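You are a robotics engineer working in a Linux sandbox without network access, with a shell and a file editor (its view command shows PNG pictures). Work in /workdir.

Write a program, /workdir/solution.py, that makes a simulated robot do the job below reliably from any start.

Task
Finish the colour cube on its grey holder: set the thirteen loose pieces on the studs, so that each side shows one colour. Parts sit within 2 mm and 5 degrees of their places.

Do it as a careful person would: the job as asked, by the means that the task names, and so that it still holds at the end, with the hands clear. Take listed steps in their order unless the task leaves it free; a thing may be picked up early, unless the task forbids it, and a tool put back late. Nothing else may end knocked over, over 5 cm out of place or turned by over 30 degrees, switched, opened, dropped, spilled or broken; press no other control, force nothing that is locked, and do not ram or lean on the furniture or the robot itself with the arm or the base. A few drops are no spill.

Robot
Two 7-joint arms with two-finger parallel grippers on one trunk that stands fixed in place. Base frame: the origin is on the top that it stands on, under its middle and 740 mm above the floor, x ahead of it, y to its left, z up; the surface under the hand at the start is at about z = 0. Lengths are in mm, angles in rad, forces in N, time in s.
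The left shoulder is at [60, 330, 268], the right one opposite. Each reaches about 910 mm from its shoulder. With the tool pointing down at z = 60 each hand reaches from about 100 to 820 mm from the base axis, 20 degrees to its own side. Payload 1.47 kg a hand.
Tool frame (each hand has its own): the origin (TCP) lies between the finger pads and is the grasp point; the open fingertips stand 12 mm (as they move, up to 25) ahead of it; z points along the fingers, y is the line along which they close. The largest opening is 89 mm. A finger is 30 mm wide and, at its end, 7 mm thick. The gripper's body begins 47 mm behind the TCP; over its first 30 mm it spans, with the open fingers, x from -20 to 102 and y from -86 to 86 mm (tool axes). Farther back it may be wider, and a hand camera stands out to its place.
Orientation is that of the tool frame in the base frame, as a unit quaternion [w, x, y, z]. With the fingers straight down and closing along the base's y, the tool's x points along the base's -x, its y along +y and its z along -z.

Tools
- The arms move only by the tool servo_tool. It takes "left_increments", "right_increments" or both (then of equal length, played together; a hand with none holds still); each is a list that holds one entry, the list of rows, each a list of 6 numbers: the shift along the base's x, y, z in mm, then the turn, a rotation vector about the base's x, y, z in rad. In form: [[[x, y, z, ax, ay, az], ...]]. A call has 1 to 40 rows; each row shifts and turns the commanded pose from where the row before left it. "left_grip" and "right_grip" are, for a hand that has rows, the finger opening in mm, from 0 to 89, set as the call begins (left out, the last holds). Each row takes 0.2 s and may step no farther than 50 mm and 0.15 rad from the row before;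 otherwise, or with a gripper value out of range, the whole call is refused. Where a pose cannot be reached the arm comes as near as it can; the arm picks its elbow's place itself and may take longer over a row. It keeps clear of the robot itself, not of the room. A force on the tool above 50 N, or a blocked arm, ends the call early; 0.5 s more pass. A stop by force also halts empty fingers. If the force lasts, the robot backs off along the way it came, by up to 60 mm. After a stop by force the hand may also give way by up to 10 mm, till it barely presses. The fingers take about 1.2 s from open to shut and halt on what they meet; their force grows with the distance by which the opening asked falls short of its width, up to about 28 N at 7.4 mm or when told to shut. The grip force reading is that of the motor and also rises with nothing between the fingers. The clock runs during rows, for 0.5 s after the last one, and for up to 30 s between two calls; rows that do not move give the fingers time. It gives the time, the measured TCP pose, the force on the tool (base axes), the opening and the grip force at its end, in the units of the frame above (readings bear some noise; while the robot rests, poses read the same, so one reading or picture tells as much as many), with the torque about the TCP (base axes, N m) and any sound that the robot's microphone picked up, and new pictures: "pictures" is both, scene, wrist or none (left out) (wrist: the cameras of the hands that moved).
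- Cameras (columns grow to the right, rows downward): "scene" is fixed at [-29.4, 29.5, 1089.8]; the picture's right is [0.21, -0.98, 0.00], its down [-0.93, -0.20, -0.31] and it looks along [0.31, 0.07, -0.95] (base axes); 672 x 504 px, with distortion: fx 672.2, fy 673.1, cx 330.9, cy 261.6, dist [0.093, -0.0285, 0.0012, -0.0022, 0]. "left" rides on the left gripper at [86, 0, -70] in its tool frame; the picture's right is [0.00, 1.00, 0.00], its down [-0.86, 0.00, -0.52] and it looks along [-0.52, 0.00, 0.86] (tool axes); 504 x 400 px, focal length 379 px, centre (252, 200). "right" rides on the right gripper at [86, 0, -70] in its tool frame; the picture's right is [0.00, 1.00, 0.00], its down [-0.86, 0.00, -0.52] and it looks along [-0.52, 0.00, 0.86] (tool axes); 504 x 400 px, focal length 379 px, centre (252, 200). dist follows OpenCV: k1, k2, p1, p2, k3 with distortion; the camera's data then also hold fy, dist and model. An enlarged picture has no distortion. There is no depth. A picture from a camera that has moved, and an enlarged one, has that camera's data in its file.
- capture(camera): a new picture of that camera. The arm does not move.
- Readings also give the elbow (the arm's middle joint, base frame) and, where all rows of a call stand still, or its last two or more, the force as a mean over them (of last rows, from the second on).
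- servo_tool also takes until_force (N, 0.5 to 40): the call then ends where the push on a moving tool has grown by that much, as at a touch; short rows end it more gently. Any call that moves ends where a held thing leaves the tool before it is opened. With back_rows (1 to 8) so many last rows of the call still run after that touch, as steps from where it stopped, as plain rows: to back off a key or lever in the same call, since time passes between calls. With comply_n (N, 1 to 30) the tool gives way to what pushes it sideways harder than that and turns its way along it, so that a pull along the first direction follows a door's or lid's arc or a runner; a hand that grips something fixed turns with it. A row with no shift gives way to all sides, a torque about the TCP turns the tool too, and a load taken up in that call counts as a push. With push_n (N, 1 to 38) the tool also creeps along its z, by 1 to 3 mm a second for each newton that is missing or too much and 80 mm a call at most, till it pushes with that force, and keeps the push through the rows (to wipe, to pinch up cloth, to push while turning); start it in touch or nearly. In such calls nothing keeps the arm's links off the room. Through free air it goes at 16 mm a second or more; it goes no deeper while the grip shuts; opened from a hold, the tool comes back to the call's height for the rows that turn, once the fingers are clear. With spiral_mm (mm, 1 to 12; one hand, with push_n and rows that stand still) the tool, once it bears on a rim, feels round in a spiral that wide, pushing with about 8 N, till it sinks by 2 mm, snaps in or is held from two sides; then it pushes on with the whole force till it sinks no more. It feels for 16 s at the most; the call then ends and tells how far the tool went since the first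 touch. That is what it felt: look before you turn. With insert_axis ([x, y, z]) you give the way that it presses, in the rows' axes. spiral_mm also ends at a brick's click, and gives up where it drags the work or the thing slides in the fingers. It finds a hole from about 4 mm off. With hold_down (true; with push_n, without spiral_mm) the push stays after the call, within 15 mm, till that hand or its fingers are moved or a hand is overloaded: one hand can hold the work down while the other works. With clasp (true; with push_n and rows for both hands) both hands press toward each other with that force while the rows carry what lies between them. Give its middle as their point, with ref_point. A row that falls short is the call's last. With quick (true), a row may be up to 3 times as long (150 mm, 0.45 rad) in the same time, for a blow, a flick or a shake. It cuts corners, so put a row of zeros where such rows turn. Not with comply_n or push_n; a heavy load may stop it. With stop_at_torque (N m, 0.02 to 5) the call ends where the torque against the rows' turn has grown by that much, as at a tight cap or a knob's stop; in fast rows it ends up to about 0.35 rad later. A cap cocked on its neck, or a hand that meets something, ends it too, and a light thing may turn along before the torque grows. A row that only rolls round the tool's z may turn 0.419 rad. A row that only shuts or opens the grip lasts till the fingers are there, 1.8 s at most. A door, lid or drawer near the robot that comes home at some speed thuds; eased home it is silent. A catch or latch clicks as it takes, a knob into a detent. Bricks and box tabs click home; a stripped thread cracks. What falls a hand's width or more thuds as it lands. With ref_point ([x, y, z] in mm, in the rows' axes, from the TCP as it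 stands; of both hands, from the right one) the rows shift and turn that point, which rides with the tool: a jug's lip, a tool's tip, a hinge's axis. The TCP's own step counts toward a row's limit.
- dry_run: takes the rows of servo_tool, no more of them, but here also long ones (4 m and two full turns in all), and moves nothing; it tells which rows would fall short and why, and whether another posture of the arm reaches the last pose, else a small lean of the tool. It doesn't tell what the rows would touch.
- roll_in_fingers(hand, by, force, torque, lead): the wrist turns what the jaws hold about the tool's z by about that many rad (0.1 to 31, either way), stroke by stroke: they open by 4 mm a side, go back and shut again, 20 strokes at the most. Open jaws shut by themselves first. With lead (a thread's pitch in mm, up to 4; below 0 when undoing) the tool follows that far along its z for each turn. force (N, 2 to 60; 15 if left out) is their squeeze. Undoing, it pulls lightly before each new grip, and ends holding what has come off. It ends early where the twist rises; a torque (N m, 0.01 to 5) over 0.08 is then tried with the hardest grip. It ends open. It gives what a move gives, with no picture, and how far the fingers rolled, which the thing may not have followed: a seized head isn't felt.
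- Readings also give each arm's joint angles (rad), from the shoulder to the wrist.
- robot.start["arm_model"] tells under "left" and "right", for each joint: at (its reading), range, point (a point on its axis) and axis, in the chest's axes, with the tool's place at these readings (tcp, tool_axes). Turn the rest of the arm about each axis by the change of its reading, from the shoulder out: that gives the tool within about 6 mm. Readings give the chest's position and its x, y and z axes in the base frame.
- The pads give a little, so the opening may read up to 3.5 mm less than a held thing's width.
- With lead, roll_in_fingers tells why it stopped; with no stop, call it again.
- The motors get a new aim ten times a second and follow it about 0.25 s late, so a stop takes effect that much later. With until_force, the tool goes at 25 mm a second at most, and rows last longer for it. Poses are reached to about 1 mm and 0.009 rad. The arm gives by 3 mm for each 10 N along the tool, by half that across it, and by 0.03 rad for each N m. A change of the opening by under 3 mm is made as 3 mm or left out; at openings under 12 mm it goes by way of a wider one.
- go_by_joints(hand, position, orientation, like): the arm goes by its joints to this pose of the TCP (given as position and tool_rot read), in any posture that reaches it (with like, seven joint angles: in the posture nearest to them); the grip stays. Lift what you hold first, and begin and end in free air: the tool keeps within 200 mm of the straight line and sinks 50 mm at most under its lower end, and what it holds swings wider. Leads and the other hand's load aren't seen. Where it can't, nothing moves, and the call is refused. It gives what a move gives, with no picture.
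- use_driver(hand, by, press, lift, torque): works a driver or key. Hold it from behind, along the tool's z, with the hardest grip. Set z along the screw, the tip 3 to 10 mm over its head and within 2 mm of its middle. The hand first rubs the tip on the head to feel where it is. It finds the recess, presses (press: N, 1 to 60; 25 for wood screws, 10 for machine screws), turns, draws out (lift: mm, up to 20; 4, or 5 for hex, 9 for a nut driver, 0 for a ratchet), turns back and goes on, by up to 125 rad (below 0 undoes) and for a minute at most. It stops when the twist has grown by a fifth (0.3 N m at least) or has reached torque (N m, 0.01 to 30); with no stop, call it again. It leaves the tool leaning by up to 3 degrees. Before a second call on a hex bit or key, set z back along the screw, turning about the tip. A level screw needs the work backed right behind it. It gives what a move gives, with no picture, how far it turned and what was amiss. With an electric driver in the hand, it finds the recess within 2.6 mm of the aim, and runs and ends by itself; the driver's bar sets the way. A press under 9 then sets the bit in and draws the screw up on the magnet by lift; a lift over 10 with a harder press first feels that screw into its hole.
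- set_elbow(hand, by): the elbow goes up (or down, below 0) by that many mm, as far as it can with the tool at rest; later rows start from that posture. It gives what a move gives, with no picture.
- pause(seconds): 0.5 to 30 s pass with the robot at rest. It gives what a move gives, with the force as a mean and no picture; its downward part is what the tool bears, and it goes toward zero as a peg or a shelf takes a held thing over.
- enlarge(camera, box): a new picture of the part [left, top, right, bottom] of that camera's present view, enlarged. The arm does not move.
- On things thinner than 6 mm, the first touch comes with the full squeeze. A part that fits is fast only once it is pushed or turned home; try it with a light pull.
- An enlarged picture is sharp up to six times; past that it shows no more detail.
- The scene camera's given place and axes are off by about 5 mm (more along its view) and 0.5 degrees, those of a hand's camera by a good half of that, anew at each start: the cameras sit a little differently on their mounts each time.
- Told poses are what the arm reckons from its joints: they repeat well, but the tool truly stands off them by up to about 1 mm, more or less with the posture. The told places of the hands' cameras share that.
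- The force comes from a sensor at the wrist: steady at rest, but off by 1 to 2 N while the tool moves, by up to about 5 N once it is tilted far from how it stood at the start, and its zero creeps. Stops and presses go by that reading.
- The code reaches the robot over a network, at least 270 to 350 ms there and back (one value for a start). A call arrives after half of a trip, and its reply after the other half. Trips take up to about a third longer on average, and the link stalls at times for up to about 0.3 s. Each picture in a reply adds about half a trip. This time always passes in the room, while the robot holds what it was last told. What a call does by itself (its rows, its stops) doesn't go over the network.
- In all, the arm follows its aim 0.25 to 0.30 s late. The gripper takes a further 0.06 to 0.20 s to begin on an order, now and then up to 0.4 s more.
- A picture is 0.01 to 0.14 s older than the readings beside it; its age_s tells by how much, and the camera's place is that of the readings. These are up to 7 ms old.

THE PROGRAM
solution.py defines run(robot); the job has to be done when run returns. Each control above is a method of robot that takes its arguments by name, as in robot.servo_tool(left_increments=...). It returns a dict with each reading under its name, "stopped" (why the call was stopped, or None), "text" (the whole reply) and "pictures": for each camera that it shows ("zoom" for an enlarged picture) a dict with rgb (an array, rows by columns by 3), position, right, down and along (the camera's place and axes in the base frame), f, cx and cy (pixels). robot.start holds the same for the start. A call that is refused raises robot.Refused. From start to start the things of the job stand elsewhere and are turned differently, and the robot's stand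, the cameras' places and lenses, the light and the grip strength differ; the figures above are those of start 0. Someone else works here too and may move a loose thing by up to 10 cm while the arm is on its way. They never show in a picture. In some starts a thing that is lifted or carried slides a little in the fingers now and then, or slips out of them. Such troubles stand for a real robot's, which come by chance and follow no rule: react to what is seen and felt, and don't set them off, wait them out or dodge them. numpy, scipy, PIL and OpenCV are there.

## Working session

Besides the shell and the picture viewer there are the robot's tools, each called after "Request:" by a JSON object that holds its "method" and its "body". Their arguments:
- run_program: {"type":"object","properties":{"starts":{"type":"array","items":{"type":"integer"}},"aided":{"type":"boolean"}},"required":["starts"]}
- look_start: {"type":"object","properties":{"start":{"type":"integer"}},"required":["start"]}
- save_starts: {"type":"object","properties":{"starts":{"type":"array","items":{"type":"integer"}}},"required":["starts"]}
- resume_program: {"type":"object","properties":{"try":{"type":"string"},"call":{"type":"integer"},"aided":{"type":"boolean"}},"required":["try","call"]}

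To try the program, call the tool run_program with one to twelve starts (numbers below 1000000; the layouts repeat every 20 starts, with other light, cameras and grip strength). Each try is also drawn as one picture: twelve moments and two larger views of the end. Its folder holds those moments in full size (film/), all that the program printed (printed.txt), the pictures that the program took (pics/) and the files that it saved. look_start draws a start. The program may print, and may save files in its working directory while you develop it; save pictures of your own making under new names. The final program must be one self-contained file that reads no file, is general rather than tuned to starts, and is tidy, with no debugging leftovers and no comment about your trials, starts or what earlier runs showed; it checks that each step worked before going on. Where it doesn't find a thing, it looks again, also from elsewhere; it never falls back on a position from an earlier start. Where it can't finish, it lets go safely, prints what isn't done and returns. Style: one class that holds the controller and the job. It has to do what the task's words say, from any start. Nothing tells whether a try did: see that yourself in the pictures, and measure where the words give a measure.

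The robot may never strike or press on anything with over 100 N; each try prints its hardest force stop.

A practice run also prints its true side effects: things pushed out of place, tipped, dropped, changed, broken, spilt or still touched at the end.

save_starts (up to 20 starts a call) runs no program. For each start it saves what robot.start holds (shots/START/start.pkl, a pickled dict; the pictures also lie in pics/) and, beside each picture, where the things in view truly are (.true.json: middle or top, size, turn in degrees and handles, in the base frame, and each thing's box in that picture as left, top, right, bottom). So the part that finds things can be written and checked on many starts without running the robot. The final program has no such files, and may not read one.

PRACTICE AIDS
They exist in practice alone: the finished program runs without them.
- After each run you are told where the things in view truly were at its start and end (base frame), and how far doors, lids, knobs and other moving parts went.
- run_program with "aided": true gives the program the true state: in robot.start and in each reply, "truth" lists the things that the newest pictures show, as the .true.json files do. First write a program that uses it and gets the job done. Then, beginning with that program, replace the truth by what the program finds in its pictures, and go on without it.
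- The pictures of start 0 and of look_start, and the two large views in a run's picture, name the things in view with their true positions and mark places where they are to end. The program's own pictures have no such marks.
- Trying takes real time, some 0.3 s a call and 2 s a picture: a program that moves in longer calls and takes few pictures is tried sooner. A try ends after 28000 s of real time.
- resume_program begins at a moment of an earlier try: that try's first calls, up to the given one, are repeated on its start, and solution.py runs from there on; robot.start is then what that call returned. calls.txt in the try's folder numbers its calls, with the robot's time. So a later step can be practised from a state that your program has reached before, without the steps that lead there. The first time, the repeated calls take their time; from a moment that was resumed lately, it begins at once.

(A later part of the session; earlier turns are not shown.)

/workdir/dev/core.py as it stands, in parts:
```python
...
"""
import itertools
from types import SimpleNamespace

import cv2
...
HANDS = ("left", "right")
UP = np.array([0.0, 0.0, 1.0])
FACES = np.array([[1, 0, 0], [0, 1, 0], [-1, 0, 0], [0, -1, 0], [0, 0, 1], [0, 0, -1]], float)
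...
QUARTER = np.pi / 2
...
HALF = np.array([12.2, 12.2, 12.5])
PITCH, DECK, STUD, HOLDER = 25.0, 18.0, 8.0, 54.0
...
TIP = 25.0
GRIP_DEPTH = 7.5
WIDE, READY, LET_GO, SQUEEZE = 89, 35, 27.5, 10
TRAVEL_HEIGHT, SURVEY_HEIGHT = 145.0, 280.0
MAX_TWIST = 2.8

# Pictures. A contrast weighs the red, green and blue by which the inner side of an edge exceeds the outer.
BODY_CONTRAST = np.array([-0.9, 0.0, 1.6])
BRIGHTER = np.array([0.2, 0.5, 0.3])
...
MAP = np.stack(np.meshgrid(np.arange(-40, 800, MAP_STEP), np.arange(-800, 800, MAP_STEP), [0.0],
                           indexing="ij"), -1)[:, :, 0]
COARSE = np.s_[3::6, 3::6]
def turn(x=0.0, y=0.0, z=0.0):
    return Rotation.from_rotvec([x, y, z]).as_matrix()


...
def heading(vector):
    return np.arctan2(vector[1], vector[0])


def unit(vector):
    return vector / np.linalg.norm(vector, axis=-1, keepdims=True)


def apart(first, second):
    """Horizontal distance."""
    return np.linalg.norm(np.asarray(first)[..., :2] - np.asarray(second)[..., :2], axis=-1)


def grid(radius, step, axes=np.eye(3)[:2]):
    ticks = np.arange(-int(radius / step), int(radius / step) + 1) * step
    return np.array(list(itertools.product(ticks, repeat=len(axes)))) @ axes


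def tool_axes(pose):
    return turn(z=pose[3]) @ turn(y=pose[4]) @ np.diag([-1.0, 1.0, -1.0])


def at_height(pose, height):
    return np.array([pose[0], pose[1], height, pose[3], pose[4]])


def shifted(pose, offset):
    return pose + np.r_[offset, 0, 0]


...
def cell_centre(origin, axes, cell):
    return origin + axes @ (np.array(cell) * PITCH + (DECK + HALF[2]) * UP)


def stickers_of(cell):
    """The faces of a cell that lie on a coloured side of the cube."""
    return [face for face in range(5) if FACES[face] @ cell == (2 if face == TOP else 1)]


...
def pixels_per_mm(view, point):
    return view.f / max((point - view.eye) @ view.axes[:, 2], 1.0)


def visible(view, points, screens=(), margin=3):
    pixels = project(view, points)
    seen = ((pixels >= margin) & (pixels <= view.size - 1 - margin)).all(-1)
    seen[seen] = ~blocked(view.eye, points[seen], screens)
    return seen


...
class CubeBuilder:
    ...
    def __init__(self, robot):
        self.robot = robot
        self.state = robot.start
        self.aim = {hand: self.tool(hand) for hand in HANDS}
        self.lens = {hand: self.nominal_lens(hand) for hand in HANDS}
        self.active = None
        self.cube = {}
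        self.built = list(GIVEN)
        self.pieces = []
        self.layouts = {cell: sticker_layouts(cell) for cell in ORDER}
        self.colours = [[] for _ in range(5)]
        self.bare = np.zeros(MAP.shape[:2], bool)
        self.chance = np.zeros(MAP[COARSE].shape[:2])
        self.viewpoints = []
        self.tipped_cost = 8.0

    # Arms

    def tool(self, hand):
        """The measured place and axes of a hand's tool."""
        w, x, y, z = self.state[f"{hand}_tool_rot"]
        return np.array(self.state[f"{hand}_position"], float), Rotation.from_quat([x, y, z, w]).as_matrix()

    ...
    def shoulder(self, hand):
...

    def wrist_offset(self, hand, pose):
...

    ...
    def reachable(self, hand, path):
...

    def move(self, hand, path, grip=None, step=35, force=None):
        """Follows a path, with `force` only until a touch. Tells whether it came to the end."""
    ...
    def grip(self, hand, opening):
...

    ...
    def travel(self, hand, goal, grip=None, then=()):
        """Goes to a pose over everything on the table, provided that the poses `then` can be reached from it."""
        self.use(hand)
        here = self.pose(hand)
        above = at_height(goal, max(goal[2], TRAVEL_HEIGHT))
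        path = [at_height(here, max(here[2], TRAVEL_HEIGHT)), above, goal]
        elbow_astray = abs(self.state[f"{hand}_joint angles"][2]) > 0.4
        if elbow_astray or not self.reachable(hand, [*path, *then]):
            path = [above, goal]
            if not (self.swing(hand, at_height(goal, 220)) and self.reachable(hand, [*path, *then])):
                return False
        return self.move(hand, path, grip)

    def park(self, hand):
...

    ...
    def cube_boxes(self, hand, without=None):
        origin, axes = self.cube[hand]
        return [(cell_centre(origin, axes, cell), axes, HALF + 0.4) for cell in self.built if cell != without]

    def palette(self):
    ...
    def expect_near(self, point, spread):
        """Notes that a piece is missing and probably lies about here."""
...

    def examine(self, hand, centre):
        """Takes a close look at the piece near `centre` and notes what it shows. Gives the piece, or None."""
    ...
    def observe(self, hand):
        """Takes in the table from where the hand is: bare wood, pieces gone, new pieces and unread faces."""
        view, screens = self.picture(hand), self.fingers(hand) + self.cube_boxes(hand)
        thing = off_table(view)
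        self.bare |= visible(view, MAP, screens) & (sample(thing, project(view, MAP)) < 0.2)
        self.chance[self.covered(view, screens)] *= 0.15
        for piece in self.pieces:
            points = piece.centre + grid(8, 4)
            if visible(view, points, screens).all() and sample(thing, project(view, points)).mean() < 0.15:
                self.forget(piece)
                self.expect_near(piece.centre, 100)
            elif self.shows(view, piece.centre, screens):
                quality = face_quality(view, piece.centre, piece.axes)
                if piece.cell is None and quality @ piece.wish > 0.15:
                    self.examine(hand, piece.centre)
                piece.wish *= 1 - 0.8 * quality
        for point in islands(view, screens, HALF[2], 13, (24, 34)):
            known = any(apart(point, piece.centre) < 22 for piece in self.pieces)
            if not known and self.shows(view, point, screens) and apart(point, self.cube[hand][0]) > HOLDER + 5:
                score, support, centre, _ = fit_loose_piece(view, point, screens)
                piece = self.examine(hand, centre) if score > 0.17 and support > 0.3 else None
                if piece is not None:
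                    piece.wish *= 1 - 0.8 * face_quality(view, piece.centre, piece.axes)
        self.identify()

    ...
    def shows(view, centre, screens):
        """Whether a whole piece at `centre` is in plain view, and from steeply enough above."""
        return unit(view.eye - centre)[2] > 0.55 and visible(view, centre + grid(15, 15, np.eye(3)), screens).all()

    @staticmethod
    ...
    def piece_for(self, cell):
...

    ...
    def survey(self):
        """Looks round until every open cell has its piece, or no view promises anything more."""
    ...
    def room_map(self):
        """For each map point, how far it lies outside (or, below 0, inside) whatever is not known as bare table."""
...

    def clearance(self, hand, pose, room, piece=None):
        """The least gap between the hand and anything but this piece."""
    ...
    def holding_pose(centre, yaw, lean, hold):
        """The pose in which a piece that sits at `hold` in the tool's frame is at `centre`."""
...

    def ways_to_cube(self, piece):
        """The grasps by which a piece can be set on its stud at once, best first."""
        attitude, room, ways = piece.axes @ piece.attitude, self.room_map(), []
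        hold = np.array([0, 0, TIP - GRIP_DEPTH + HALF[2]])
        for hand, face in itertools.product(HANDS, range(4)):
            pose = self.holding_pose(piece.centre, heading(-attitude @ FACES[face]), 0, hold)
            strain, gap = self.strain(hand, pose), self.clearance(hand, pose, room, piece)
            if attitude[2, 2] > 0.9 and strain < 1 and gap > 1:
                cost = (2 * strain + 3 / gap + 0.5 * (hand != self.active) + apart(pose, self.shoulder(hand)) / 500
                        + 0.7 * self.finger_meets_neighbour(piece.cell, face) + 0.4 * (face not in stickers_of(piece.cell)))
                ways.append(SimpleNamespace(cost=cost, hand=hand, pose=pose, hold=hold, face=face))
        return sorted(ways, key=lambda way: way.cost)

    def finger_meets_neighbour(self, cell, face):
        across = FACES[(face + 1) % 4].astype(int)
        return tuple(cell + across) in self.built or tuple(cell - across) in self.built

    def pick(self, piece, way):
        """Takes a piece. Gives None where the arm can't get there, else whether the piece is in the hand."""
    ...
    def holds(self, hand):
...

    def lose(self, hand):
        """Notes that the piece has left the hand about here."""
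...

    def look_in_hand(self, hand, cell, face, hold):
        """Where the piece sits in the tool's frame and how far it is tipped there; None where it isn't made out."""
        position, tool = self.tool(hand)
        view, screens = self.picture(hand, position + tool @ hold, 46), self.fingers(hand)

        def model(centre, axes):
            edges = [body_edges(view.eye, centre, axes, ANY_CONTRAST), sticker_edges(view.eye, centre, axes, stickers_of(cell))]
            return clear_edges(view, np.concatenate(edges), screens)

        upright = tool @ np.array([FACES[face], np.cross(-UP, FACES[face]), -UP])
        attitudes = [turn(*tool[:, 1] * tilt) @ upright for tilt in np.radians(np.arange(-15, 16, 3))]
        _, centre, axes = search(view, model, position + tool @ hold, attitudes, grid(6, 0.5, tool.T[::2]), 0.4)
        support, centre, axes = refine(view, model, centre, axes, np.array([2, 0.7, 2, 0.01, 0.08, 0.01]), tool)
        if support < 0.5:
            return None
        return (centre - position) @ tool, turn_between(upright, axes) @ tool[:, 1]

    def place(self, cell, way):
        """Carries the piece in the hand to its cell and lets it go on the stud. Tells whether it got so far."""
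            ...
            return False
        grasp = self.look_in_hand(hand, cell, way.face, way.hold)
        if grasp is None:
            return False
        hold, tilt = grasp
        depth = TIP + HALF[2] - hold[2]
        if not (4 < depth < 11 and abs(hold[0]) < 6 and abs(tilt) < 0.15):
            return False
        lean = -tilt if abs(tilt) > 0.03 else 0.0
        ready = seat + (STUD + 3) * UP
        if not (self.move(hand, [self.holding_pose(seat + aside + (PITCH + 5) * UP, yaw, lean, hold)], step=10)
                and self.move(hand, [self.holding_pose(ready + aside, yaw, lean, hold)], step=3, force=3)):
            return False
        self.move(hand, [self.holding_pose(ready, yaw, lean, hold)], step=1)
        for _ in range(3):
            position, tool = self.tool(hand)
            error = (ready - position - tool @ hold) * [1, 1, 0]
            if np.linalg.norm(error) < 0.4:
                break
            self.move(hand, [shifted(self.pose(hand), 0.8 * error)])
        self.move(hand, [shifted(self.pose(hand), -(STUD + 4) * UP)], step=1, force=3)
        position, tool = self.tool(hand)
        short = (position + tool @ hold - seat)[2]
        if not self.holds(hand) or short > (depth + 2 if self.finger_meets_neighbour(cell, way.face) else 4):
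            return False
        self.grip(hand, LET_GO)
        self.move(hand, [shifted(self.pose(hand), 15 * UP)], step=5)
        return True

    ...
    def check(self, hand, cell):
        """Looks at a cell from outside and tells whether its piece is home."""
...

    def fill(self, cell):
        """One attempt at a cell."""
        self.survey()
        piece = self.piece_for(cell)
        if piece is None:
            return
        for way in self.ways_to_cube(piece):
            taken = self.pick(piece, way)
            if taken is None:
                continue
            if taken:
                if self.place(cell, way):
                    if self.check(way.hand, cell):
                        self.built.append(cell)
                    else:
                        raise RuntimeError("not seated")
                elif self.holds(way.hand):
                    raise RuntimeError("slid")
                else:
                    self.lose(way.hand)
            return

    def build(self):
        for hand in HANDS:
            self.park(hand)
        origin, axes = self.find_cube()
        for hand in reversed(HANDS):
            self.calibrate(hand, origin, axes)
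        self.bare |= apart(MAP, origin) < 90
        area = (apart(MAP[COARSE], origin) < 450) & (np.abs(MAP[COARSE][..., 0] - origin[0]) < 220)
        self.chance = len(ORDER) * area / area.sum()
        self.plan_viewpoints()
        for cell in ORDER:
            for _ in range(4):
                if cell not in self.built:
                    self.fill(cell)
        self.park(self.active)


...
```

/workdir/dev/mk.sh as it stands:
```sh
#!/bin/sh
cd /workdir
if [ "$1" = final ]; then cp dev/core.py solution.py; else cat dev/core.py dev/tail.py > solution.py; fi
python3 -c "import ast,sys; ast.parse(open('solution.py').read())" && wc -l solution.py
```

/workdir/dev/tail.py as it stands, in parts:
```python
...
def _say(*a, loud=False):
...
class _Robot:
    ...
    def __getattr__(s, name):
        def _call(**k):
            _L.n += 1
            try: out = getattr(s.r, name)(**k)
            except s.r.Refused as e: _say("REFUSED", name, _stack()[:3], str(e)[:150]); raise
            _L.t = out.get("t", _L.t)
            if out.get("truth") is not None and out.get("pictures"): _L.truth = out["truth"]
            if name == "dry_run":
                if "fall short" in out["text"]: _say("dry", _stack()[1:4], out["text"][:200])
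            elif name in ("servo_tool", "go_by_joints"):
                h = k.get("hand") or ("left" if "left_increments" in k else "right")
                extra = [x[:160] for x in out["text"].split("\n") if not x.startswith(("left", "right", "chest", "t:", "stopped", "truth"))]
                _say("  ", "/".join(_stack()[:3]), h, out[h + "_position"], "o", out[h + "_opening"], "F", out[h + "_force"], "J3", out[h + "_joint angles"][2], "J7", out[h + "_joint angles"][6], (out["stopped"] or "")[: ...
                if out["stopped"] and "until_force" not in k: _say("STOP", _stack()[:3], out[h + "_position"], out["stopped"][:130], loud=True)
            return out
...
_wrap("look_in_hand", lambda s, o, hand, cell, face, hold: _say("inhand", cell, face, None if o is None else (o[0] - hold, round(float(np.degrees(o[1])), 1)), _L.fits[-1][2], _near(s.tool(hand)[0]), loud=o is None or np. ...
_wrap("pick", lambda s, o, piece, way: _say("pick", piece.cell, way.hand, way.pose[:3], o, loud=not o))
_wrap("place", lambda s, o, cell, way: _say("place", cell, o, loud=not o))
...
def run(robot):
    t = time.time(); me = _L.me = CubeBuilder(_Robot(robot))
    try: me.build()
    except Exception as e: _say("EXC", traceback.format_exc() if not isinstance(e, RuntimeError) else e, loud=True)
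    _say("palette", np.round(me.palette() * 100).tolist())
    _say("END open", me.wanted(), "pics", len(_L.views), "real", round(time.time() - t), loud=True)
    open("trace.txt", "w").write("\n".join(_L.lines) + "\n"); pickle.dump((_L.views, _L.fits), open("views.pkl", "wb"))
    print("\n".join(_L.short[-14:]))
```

Request:
{"method": "run_program", "body": {"starts": [1], "aided": true}}

```text
start 1: the program ran to its end; ended at 70 s after 47 calls; force stops 0; side effects: none; picture: runs/009_start1/film.png
truly, at the start (base frame, mm): studded piece middle [340.0, 265.0, 17.0], turned 178.0 degrees; studded piece middle [330.0, -11.0, 17.0], turned 61.0 degrees; studded piece middle [175.0, -422.0, 17.0], turned 75.0 degrees; studded piece middle [249.0, 88.0, 17.0], turned -123.0 degrees; plain piece middle [202.0, -199.0, 12.0], turned 145.0 degrees; edge piece middle [252.0, -36.0, 12.0], turned 75.0 degrees; edge piece middle [428.0, 18.0, 12.0], turned -134.0 degrees; edge piece middle [346.0, -466.0, 12.0], turned -174.0 degrees; edge piece middle [476.0, -132.0, 12.0], turned 59.0 degrees; corner piece middle [349.0, -259.0, 12.0], turned -40.0 degrees; corner piece middle [306.0, 136.0, 12.0], turned 169.0 degrees; corner piece middle [282.0, -180.0, 12.0], turned 5.0 degrees; corner piece middle [191.0, -291.0, 12.0], turned -159.0 degrees; tennis ball middle [532.0, 159.0, 33.0], turned 108.0 degrees; cube leaflet middle [633.0, -110.0, 133.0], turned -90.0 degrees
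truly, at the end (base frame, mm): studded piece middle [340.0, 265.0, 17.0], turned 178.0 degrees; studded piece middle [330.0, -11.0, 17.0], turned 61.0 degrees; studded piece middle [175.0, -422.0, 17.0], turned 75.0 degrees; studded piece middle [249.0, 88.0, 17.0], turned -123.0 degrees; plain piece middle [202.0, -199.0, 12.0], turned 145.0 degrees; edge piece middle [252.0, -36.0, 12.0], turned 75.0 degrees; edge piece middle [428.0, 18.0, 12.0], turned -134.0 degrees; edge piece middle [346.0, -466.0, 12.0], turned -174.0 degrees; edge piece middle [476.0, -132.0, 12.0], turned 59.0 degrees; corner piece middle [349.0, -259.0, 12.0], turned -40.0 degrees; corner piece middle [306.0, 136.0, 12.0], turned 169.0 degrees; corner piece middle [282.0, -180.0, 12.0], turned 5.0 degrees; corner piece middle [191.0, -291.0, 12.0], turned -159.0 degrees; tennis ball middle [532.0, 159.0, 33.0], turned 108.0 degrees; cube leaflet middle [633.0, -110.0, 133.0], turned -90.0 degrees
```

```bash
cd /workdir && cat runs/009*/o.txt; echo; sed -n '/\[155 /,/\[200 /p' runs/008_start2/trace.txt | cut -c1-200
```

```text
start cmd [0. 0. 0.] err [ 0.1 -0.5  0. ] w [-2.8  0.  -2.8]
pause cmd [0. 0. 0.] err [-0.1 -0.5  0.2] w [-2.8  0.  -2.8]
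pause cmd [0. 0. 0.] err [-0.1 -0.5  0.2] w [-2.8  0.  -2.8]
pause cmd [0. 0. 0.] err [-0.1 -0.5  0.2] w [-2.8  0.  -2.8]
still cmd [0. 0. 0.] err [-0.1 -0.5  0.2] w [-2.8  0.  -2.8]
still cmd [0. 0. 0.] err [-0.1 -0.5  0.2] w [-2.8  0.  -2.8]
x cmd [0.4 0.  0. ] err [0.3 0.3 0. ] w [-2.8  0.  -2.8]
x cmd [0.8 0.  0. ] err [-0.1  0.4  0. ] w [-2.8  0.  -2.8]
x cmd [1.2 0.  0. ] err [-0.5  0.4  0. ] w [-2.8  0.  -2.8]
x cmd [1.6 0.  0. ] err [-0.1 -0.6  0.1] w [-2.8  0.  -2.8]
x cmd [2. 0. 0.] err [ 0.2  0.2 -0.1] w [-2.8  0.  -2.8]
x cmd [2.4 0.  0. ] err [-0.2  0.2  0. ] w [-2.8  0.  -2.8]
x cmd [2. 0. 0.] err [0.2 0.2 0. ] w [-2.8  0.  -2.8]
x cmd [1.6 0.  0. ] err [0.6 0.2 0. ] w [-2.8  0.  -2.8]
x cmd [1.2 0.  0. ] err [ 0.2 -0.5  0. ] w [-2.8  0.  -2.8]
x cmd [0.8 0.  0. ] err [-0.2  0.3 -0.1] w [-2.8  0.  -2.8]
x cmd [0.4 0.  0. ] err [ 0.3  0.2 -0.1] w [-2.8  0.  -2.8]
x cmd [0. 0. 0.] err [ 0.7  0.2 -0.1] w [-2.8  0.  -2.8]
x cmd [-0.4  0.   0. ] err [-0.2  0.3  0. ] w [-2.8  0.  -2.8]
x cmd [-0.8  0.   0. ] err [ 0.2  0.3 -0.1] w [-2.8  0.  -2.8]
y cmd [-0.8  1.   0. ] err [-0.7 -0.1  0. ] w [-2.8  0.  -2.8]
  still cmd [-0.8  1.   0. ] err [-0.7 -0.1  0. ] w [-2.8  0.  -2.8]
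y cmd [-0.8  2.   0. ] err [ 0.1 -0.3 -0.3] w [-2.8  0.  -2.8]
  still cmd [-0.8  2.   0. ] err [ 0.1 -0.3 -0.3] w [-2.8  0.  -2.8]
y cmd [-0.8  1.   0. ] err [ 0.1  0.7 -0.3] w [-2.8  0.  -2.8]
  still cmd [-0.8  1.   0. ] err [ 0.1  0.7 -0.3] w [-2.8  0.  -2.8]
y cmd [-0.8  0.   0. ] err [ 0.4  0.3 -0.1] w [-2.8  0.  -2.8]
  still cmd [-0.8  0.   0. ] err [ 0.3  0.3 -0.2] w [-2.8  0.  -2.8]
y cmd [-0.8  2.   0. ] err [ 0.1 -0.3 -0.2] w [-2.8  0.  -2.8]
  still cmd [-0.8  2.   0. ] err [ 0.2 -0.3 -0.1] w [-2.8  0.  -2.8]
y cmd [-0.8  0.   0. ] err [ 0.1  0.2 -0.2] w [-2.8  0.  -2.8]
  still cmd [-0.8  0.   0. ] err [-0.   0.2 -0.3] w [-2.8  0.  -2.8]
z cmd [-0.8  0.  -2. ] err [ 0.2  0.1 -0.4] w [-2.8  0.  -2.8]
z cmd [-0.8  0.  -4. ] err [ 0.3  0.4 -0.4] w [-2.8  0.  -2.8]
z cmd [-0.8  0.  -6. ] err [ 0.3  0.3 -0.4] w [-2.8  0.  -2.8]
z cmd [-0.8  0.  -8. ] err [ 0.3  0.2 -0.2] w [-2.8  0.  -2.8]
z cmd [ -0.8   0.  -10. ] err [-0.4 -0.3 -0.6] w [-2.8  0.  -2.8]
z cmd [ -0.8   0.  -12. ] err [-0.4 -0.2 -0.7] w [-2.8  0.  -2.8]
zup cmd [ -0.8   0.  -10. ] err [-0.   0.  -0.3] w [-2.8  0.  -2.8]
zup cmd [-0.8  0.  -8. ] err [-0.1 -0.2 -0.8] w [-2.8  0.  -2.8]
zup cmd [-0.8  0.  -6. ] err [-0.2 -0.3 -0.7] w [-2.8  0.  -2.8]
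zup cmd [-0.8  0.  -4. ] err [ 0.5  0.3 -0.8] w [-2.8  0.  -2.8]
zup cmd [-0.8  0.  -2. ] err [ 0.2  0.  -0.7] w [-2.8  0.  -2.8]
zup cmd [-0.8  0.   0. ] err [ 0.3  0.  -0.3] w [-2.8  0.  -2.8]
[155 272]    fit seated q 0.98 [263.4  15.4  54.8] d [-0.6  0.4 -0.6] [-0.7  0.8  0.1]
[155 272] check (-1, -1, 1) True stud [-0.1 -0.1  3.6] yaw -90.0 tilt 0
[156 274]    move/swing/park left [236.2, -13.3, 210.8] o 88.7 F [0.4, 0.0, 0.1] J3 0.19 J7 -1.31  
[157 276]    swing/park/use left [340.1, 330.4, 360.0] o 88.7 F [0.3, -0.4, -0.5] J3 -0.01 J7 0.01  
[158 276] dry ['travel', 'pick', 'fill'] right hand would fall short: row 6, 7 (row 6: the arm would meet the other arm; short by 72.0 mm and 0.367 rad; another posture of the arm reaches the last pos
[159 276] REFUSED go_by_joints ['swing', 'travel', 'pick'] it found no way there; nothing moved
[159 276] pick (-1, 1, 1) right [200.8 267.5  42.5] None
[161 284]    move/travel/pick right [201.8, 267.6, 88.0] o 34.7 F [0.3, 0.7, 0.1] J3 0.76 J7 1.45  
[162 284]   examine [200.8 267.5  12.5] [201.3 268.3  12.5] .,,,P,.. 1.0 stud [-0.3 -1.3  4.5] yaw 14.0 tilt 0
[163 286]    move/pick/fill right [201.6, 267.8, 65.2] o 34.7 F [0.5, 0.6, -0.2] J3 0.74 J7 1.45  
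[164 288]    move/pick/fill right [202.0, 267.7, 42.5] o 34.7 F [0.4, 0.7, 0.1] J3 0.71 J7 1.46  
[165 290]    grip/pick/fill right [202.1, 267.7, 42.7] o 24.5 F [0.4, 0.8, 0.1] J3 0.71 J7 1.46  
[165 290] pick (-1, 1, 1) right [200.8 267.5  42.5] True
[166 294]    move/place/fill right [263.2, 65.5, 123.3] o 24.5 F [0.3, 0.8, -0.4] J3 0.6 J7 2.71  
[167 294]    fit look_in_hand q 1.0 [263.4  66.1  92.9] d [ 0.4 -0.2 -0.1] [ 0.  -2.6 -0.2]
[167 294] inhand (-1, 1, 1) 3 (array([-0.6, -0.2,  0.4]), -2.6) 1.0 stud [ -0.2   1.5 -26.3] yaw -90.0 tilt 0
[168 296]    move/place/fill right [263.1, 66.3, 115.4] o 24.5 F [0.4, 0.5, -0.5] J3 0.6 J7 2.76  
[169 298]    move/place/fill right [262.9, 67.1, 97.0] o 24.5 F [0.5, 0.5, -0.7] J3 0.58 J7 2.79  
[170 300]    move/place/fill right [264.5, 65.2, 97.2] o 24.5 F [-0.3, 2.9, -0.8] J3 0.58 J7 2.78  
[171 301]    move/place/fill right [264.5, 65.3, 97.1] o 24.5 F [-0.2, 1.5, -0.8] J3 0.58 J7 2.79  
[172 302]    move/place/fill right [264.5, 65.3, 97.1] o 24.5 F [0.1, 1.2, -0.7] J3 0.58 J7 2.79  
[173 303]    move/place/fill right [263.1, 65.9, 96.8] o 24.5 F [0.1, 0.5, -0.4] J3 0.58 J7 2.79  
[174 306]    move/place/fill right [263.2, 66.0, 93.8] o 24.5 F [0.1, -0.2, 0.0] J3 0.58 J7 2.79 stopped in row 6 (right hand): the force on the tool changed by as much as was asked; the commanded pos
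[175 307]    grip/place/fill right [263.3, 66.1, 93.8] o 27.2 F [0.3, 0.2, -0.7] J3 0.58 J7 2.79  
[176 309]    move/place/fill right [263.2, 66.0, 109.5] o 27.2 F [0.2, 0.5, -0.4] J3 0.59 J7 2.77  
[176 309] place (-1, 1, 1) True
[177 316]    move/check/fill right [237.0, 91.6, 145.1] o 88.7 F [0.4, 0.5, -0.5] J3 0.75 J7 -1.12  
[178 316]    fit seated q 1.0 [264.1  64.5  55.3] d [-0.  -0.5 -0.1] [ 0.1  0.5 -0.1]
[178 316] check (-1, 1, 1) True stud [-0.1 -0.   3.6] yaw -90.0 tilt 0
[179 318]    move/swing/travel right [237.2, 91.6, 210.5] o 88.7 F [0.6, 0.6, -0.5] J3 0.75 J7 -1.2  
[180 321]    swing/travel/pick right [267.8, -159.8, 219.9] o 88.7 F [0.6, 0.6, -0.3] J3 0.02 J7 0.57  
[182 324]    move/travel/pick right [267.9, -160.1, 85.8] o 34.4 F [0.2, 0.3, -0.9] J3 0.04 J7 0.56  
[183 324]   examine [ 267.8 -159.7   11.4] NONE q 0.08 plai [-48.8  37.7   0.6] yaw -1.0 tilt 0
[184 326]    move/pick/fill right [267.5, -160.0, 145.1] o 88.7 F [0.1, 0.4, -0.5] J3 0.04 J7 0.56  
[184 326] pick (0, 0, 2) right [ 267.8 -159.7   41.4] False
[185 328]    move/swing/survey right [267.4, -159.7, 209.8] o 88.7 F [0.1, 0.3, -0.9] J3 0.03 J7 0.57  
[186 329]    swing/survey/fill right [369.5, -200.7, 280.3] o 88.7 F [-0.2, 0.6, -0.5] J3 -0.01 J7 0.4  
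[188 329]   examine [ 218.5 -121.2   12.6] [ 218.6 -121.1   12.3] .,,,,U 1.0 plai [ 0.4 -0.9 -0.3] yaw -1.0 tilt 0
[189 329]   examine [286.8 -23.1  12.5] NONE q 0.33 stud [-22.8  38.1  46.5] yaw -90.0 tilt 0
[190 329]   examine [ -15.  -310.1   12.5] NONE q 0.33 edge [144.  220.1  -0.5] yaw -94.0 tilt 0
[190 329] observed 9 known 9 of 9 chance 0.94
[192 341]    move/travel/pick right [219.7, -122.2, 86.7] o 34.7 F [0.4, 0.7, -0.4] J3 -0.36 J7 -2.0  
[193 341]   examine [ 218.6 -121.1   12.3] [ 218.8 -121.7   12.2] .,,.,,UU 0.98 plai [ 0.2 -0.3 -0.2] yaw -1.0 tilt 0
[194 343]    move/pick/fill right [219.8, -122.6, 63.7] o 34.7 F [0.2, 0.4, -0.2] J3 -0.38 J7 -2.01  
[195 345]    move/pick/fill right [219.9, -122.6, 41.6] o 34.7 F [0.3, 0.7, -0.3] J3 -0.4 J7 -2.02  
[196 347]    grip/pick/fill right [219.9, -122.5, 41.9] o 24.5 F [0.4, 0.3, 0.1] J3 -0.4 J7 -2.02  
[196 347] pick (0, 0, 2) right [ 218.6 -121.1   42.3] True
[197 353]    move/place/fill right [291.3, 39.4, 140.4] o 24.5 F [0.4, 0.4, -0.4] J3 0.15 J7 1.01  
[198 353]    fit look_in_hand q 0.89 [292.4  39.5 110.5] d [ 0.6 -0.2 -1.1] [ 0.1 -1.   0. ]
[198 353] inhand (0, 0, 2) 0 (array([ 1.1, -0.2, -0.1]), -1.0) 0.89 plai [  0.7  -0.4 -29.4] yaw -180.0 tilt 0
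[199 355]    move/place/fill right [290.0, 38.5, 139.3] o 24.5 F [0.3, 0.5, -0.6] J3 0.15 J7 1.01  
[200 358]    move/place/fill right [290.3, 39.1, 120.5] o 24.5 F [-0.2, 0.5, -0.5] J3 0.15 J7 1.02  
```

```bash
cd /workdir && python3 - <<'E'
s=open('dev/core.py').read()
def rep(a,b):
    global s
    assert s.count(a)==1,(s.count(a),a)
    s=s.replace(a,b)
def between(a,b,new):
    global s
    i=s.index(a); j=s.index(b,i); s=s[:i]+new+s[j:]
rep('import itertools\n','import itertools\nfrom collections import Counter\n')
rep('MAX_TWIST = 2.8\n','''MAX_TWIST = 2.8
# Leans at taking and at setting down; where they differ, the piece is rolled onto its next face.
LEANS = [(0, 0), (-0.35, -0.35), (0.35, 0.35), (0.7, 0.7), (-0.35, 0.87), (0, 1.08), (0.87, -0.35), (0.72, -0.35)]
''')
rep('''        elbow_astray = abs(self.state[f"{hand}_joint angles"][2]) > 0.4
        if elbow_astray or not''','''        elbow = self.state[f"{hand}_elbow"] - self.shoulder(hand)
        elbow_astray = abs(elbow @ unit(np.cross(UP, self.wrist_offset(hand, here)))) > 100
        if elbow_astray or not''')
rep('''        self.tipped_cost = 8.0
''','''        self.tipped_cost = 8.0
        self.tried = Counter()
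''')
rep('''        return [(cell_centre(origin, axes, cell), axes, HALF + 0.4) for cell in self.built if cell != without]
''','''        boxes = [(cell_centre(origin, axes, cell), axes, HALF + 0.4) for cell in self.built if cell != without]
        return boxes + [(origin, axes, np.array([HOLDER, HOLDER, DECK - 1]))]
''')
rep('''        return unit(view.eye - centre)[2] > 0.55 and visible(view, centre + grid(15, 15, np.eye(3)), screens).all()
''','''        inside = visible(view, centre + grid(9, 9, np.eye(3)), screens, 9 * pixels_per_mm(view, centre))
        return unit(view.eye - centre)[2] > 0.55 and inside.all()
''')
rep('''            if not known and self.shows(view, point, screens) and apart(point, self.cube[hand][0]) > HOLDER + 5:
''','''            if not known and self.shows(view, point, screens):
''')
between('    def ways_to_cube','    def finger_meets_neighbour','''    def ways(self, piece):
        """The grasps for a piece, best first: those that set it on its stud, then those that lay it down better."""
        axes = piece.axes if piece.cell is None else piece.axes @ piece.attitude
        top, room, ways = axes[:, 2], self.room_map(), []
        sides = [face for face in range(6) if abs((axes @ FACES[face])[2]) < 0.5]
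        for hand, face, leans in itertools.product(HANDS, sides, [None, *LEANS]):
            if leans is None:
                if piece.cell is None or top[2] < 0.9:
                    continue
                hold = np.array([0, 0, TIP - GRIP_DEPTH + HALF[2]])
                cost = 0.7 * self.finger_meets_neighbour(piece.cell, face) + 0.6 * (face not in stickers_of(piece.cell))
            else:
                hold = np.array([-4, 0, TIP - 3])
                across = np.cross(axes @ FACES[face], UP)
                roll = QUARTER * round((leans[1] - leans[0]) / QUARTER)
                gain = (turn(*across * roll) @ top - top)[2]
                if abs(across @ top) > 0.5 or (roll and gain < 0.5):
                    continue
                cost = 20 - 10 * gain + abs(leans[0]) - abs(leans[1] - leans[0]) * 3
            pose = self.holding_pose(piece.centre, heading(-axes @ FACES[face]), leans[0] if leans else 0, hold)
            strain = self.strain(hand, pose)
            gap = self.clearance(hand, pose, room, piece) if strain < 1 else 0
            if gap > 1:
                key = (piece.cell, hand, face, leans)
                cost += (2 * strain + 3 / gap + 0.5 * (hand != self.active) + apart(pose, self.shoulder(hand)) / 500
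                         + 3 * self.tried[key])
                ways.append(SimpleNamespace(key=key, cost=cost, hand=hand, pose=pose, hold=hold, face=face, leans=leans))
        return sorted(ways, key=lambda way: way.cost)

''')
rep('''    def look_in_hand(self''','''    def set_down(self, way):
        """Lays the piece in the hand on a free part of the table."""
        hand, lean = way.hand, way.leans[1] if way.leans else 0
        room, origin = self.room_map(), self.cube[hand][0]
        spots = MAP[COARSE].reshape(-1, 3) + (origin[2] + HALF[2]) * UP
        free = np.min([room[COARSE].ravel(), apart(spots, origin) - 75,
                       *(apart(spots, piece.centre) - 17 for piece in self.pieces)], 0)
        handy = origin + [0, 170 * np.sign(self.shoulder(hand)[1]), 0]
        self.move(hand, [at_height(self.pose(hand), TRAVEL_HEIGHT)], step=25)
        for spot, twist in itertools.product(spots[np.argsort(apart(spots, handy) / 6 - np.minimum(free, 70))[:12]],
                                             (0, 0.7, -0.7, 1.4, -1.4)):
            pose = self.holding_pose(spot, heading(spot - self.shoulder(hand)) + np.pi + twist, lean, way.hold)
            path = [at_height(pose, TRAVEL_HEIGHT), shifted(pose, 25 * UP)]
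            if not self.holds(hand):
                return
            if self.strain(hand, pose) < 0.8 and self.clearance(hand, pose, room) > 5 and self.reachable(hand, [*path, pose]):
                if self.move(hand, path, step=25):
                    self.move(hand, [shifted(pose, -6 * UP)], step=1.5, force=3)
                    if self.holds(hand):
                        self.grip(hand, READY)
                        self.move(hand, [shifted(self.pose(hand), -45 * tool_axes(pose)[:, 2])], step=10)
                        if self.examine(hand, spot) is None:
                            self.expect_near(spot, 30)
                        return True
        if self.holds(hand):
            raise RuntimeError("there is no free place to lay a piece down")

    def look_in_hand(self''')
between('        for _ in range(3):\n            position, tool = self.tool(hand)','        self.move(hand, [shifted(self.pose(hand), -(STUD + 4)','''        position, tool = self.tool(hand)
        error = (ready - position - tool @ hold) * [1, 1, 0]
        if np.linalg.norm(error) > 1:
            self.move(hand, [shifted(self.pose(hand), 0.5 * error)])
''')
rep('short > (depth + 2 if self.finger_meets_neighbour(cell, way.face) else 4)','short > (max(depth, STUD) + 2 if self.finger_meets_neighbour(cell, way.face) else STUD - 0.5)')
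rep('lean = -tilt if abs(tilt) > 0.03 else 0.0','lean = -tilt if abs(tilt) > 0.05 else 0.0')
between('    def fill(self','    def build','''    def fill(self, cell):
        """One step toward filling a cell: sets its piece, or lays it or an unread piece down better."""
        self.survey()
        piece = self.piece_for(cell) or self.piece_for(None)
        for way in self.ways(piece)[:8] if piece else []:
            self.tried[way.key] += 1
            taken = self.pick(piece, way)
            if taken is None:
                continue
            if taken and way.leans is None and self.place(cell, way):
                if self.check(way.hand, cell):
                    self.built.append(cell)
                else:
                    raise RuntimeError("not seated")
            elif taken and not (self.holds(way.hand) and self.set_down(way)):
                self.lose(way.hand)
            return

''')
rep('''            for _ in range(4):
                if cell not in self.built:
                    self.fill(cell)
''','''            for _ in range(8):
                if cell not in self.built:
                    self.fill(cell)
            if cell not in self.built:
                raise RuntimeError(f"gave up on {cell}")
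''')
open('dev/core.py','w').write(s)
t=open('dev/tail.py').read()
t=t.replace('''_say("pick", piece.cell, way.hand, way.pose[:3], o, loud=not o)''','''_say("pick", way.key, way.pose[:3], o, loud=not o or way.leans is not None)''')
t=t.replace('''    _say("palette"''','''    try:
        for h in HANDS: me.park(h)
    except Exception as e: _say("EXC2", e)
    _say("palette"''')
t=t.replace('_L.short[-14:]','_L.short[-9:]').replace('[:130], loud','[:70], loud')
open('dev/tail.py','w').write(t)
E
dev/mk.sh
```

```text
1116 solution.py
```

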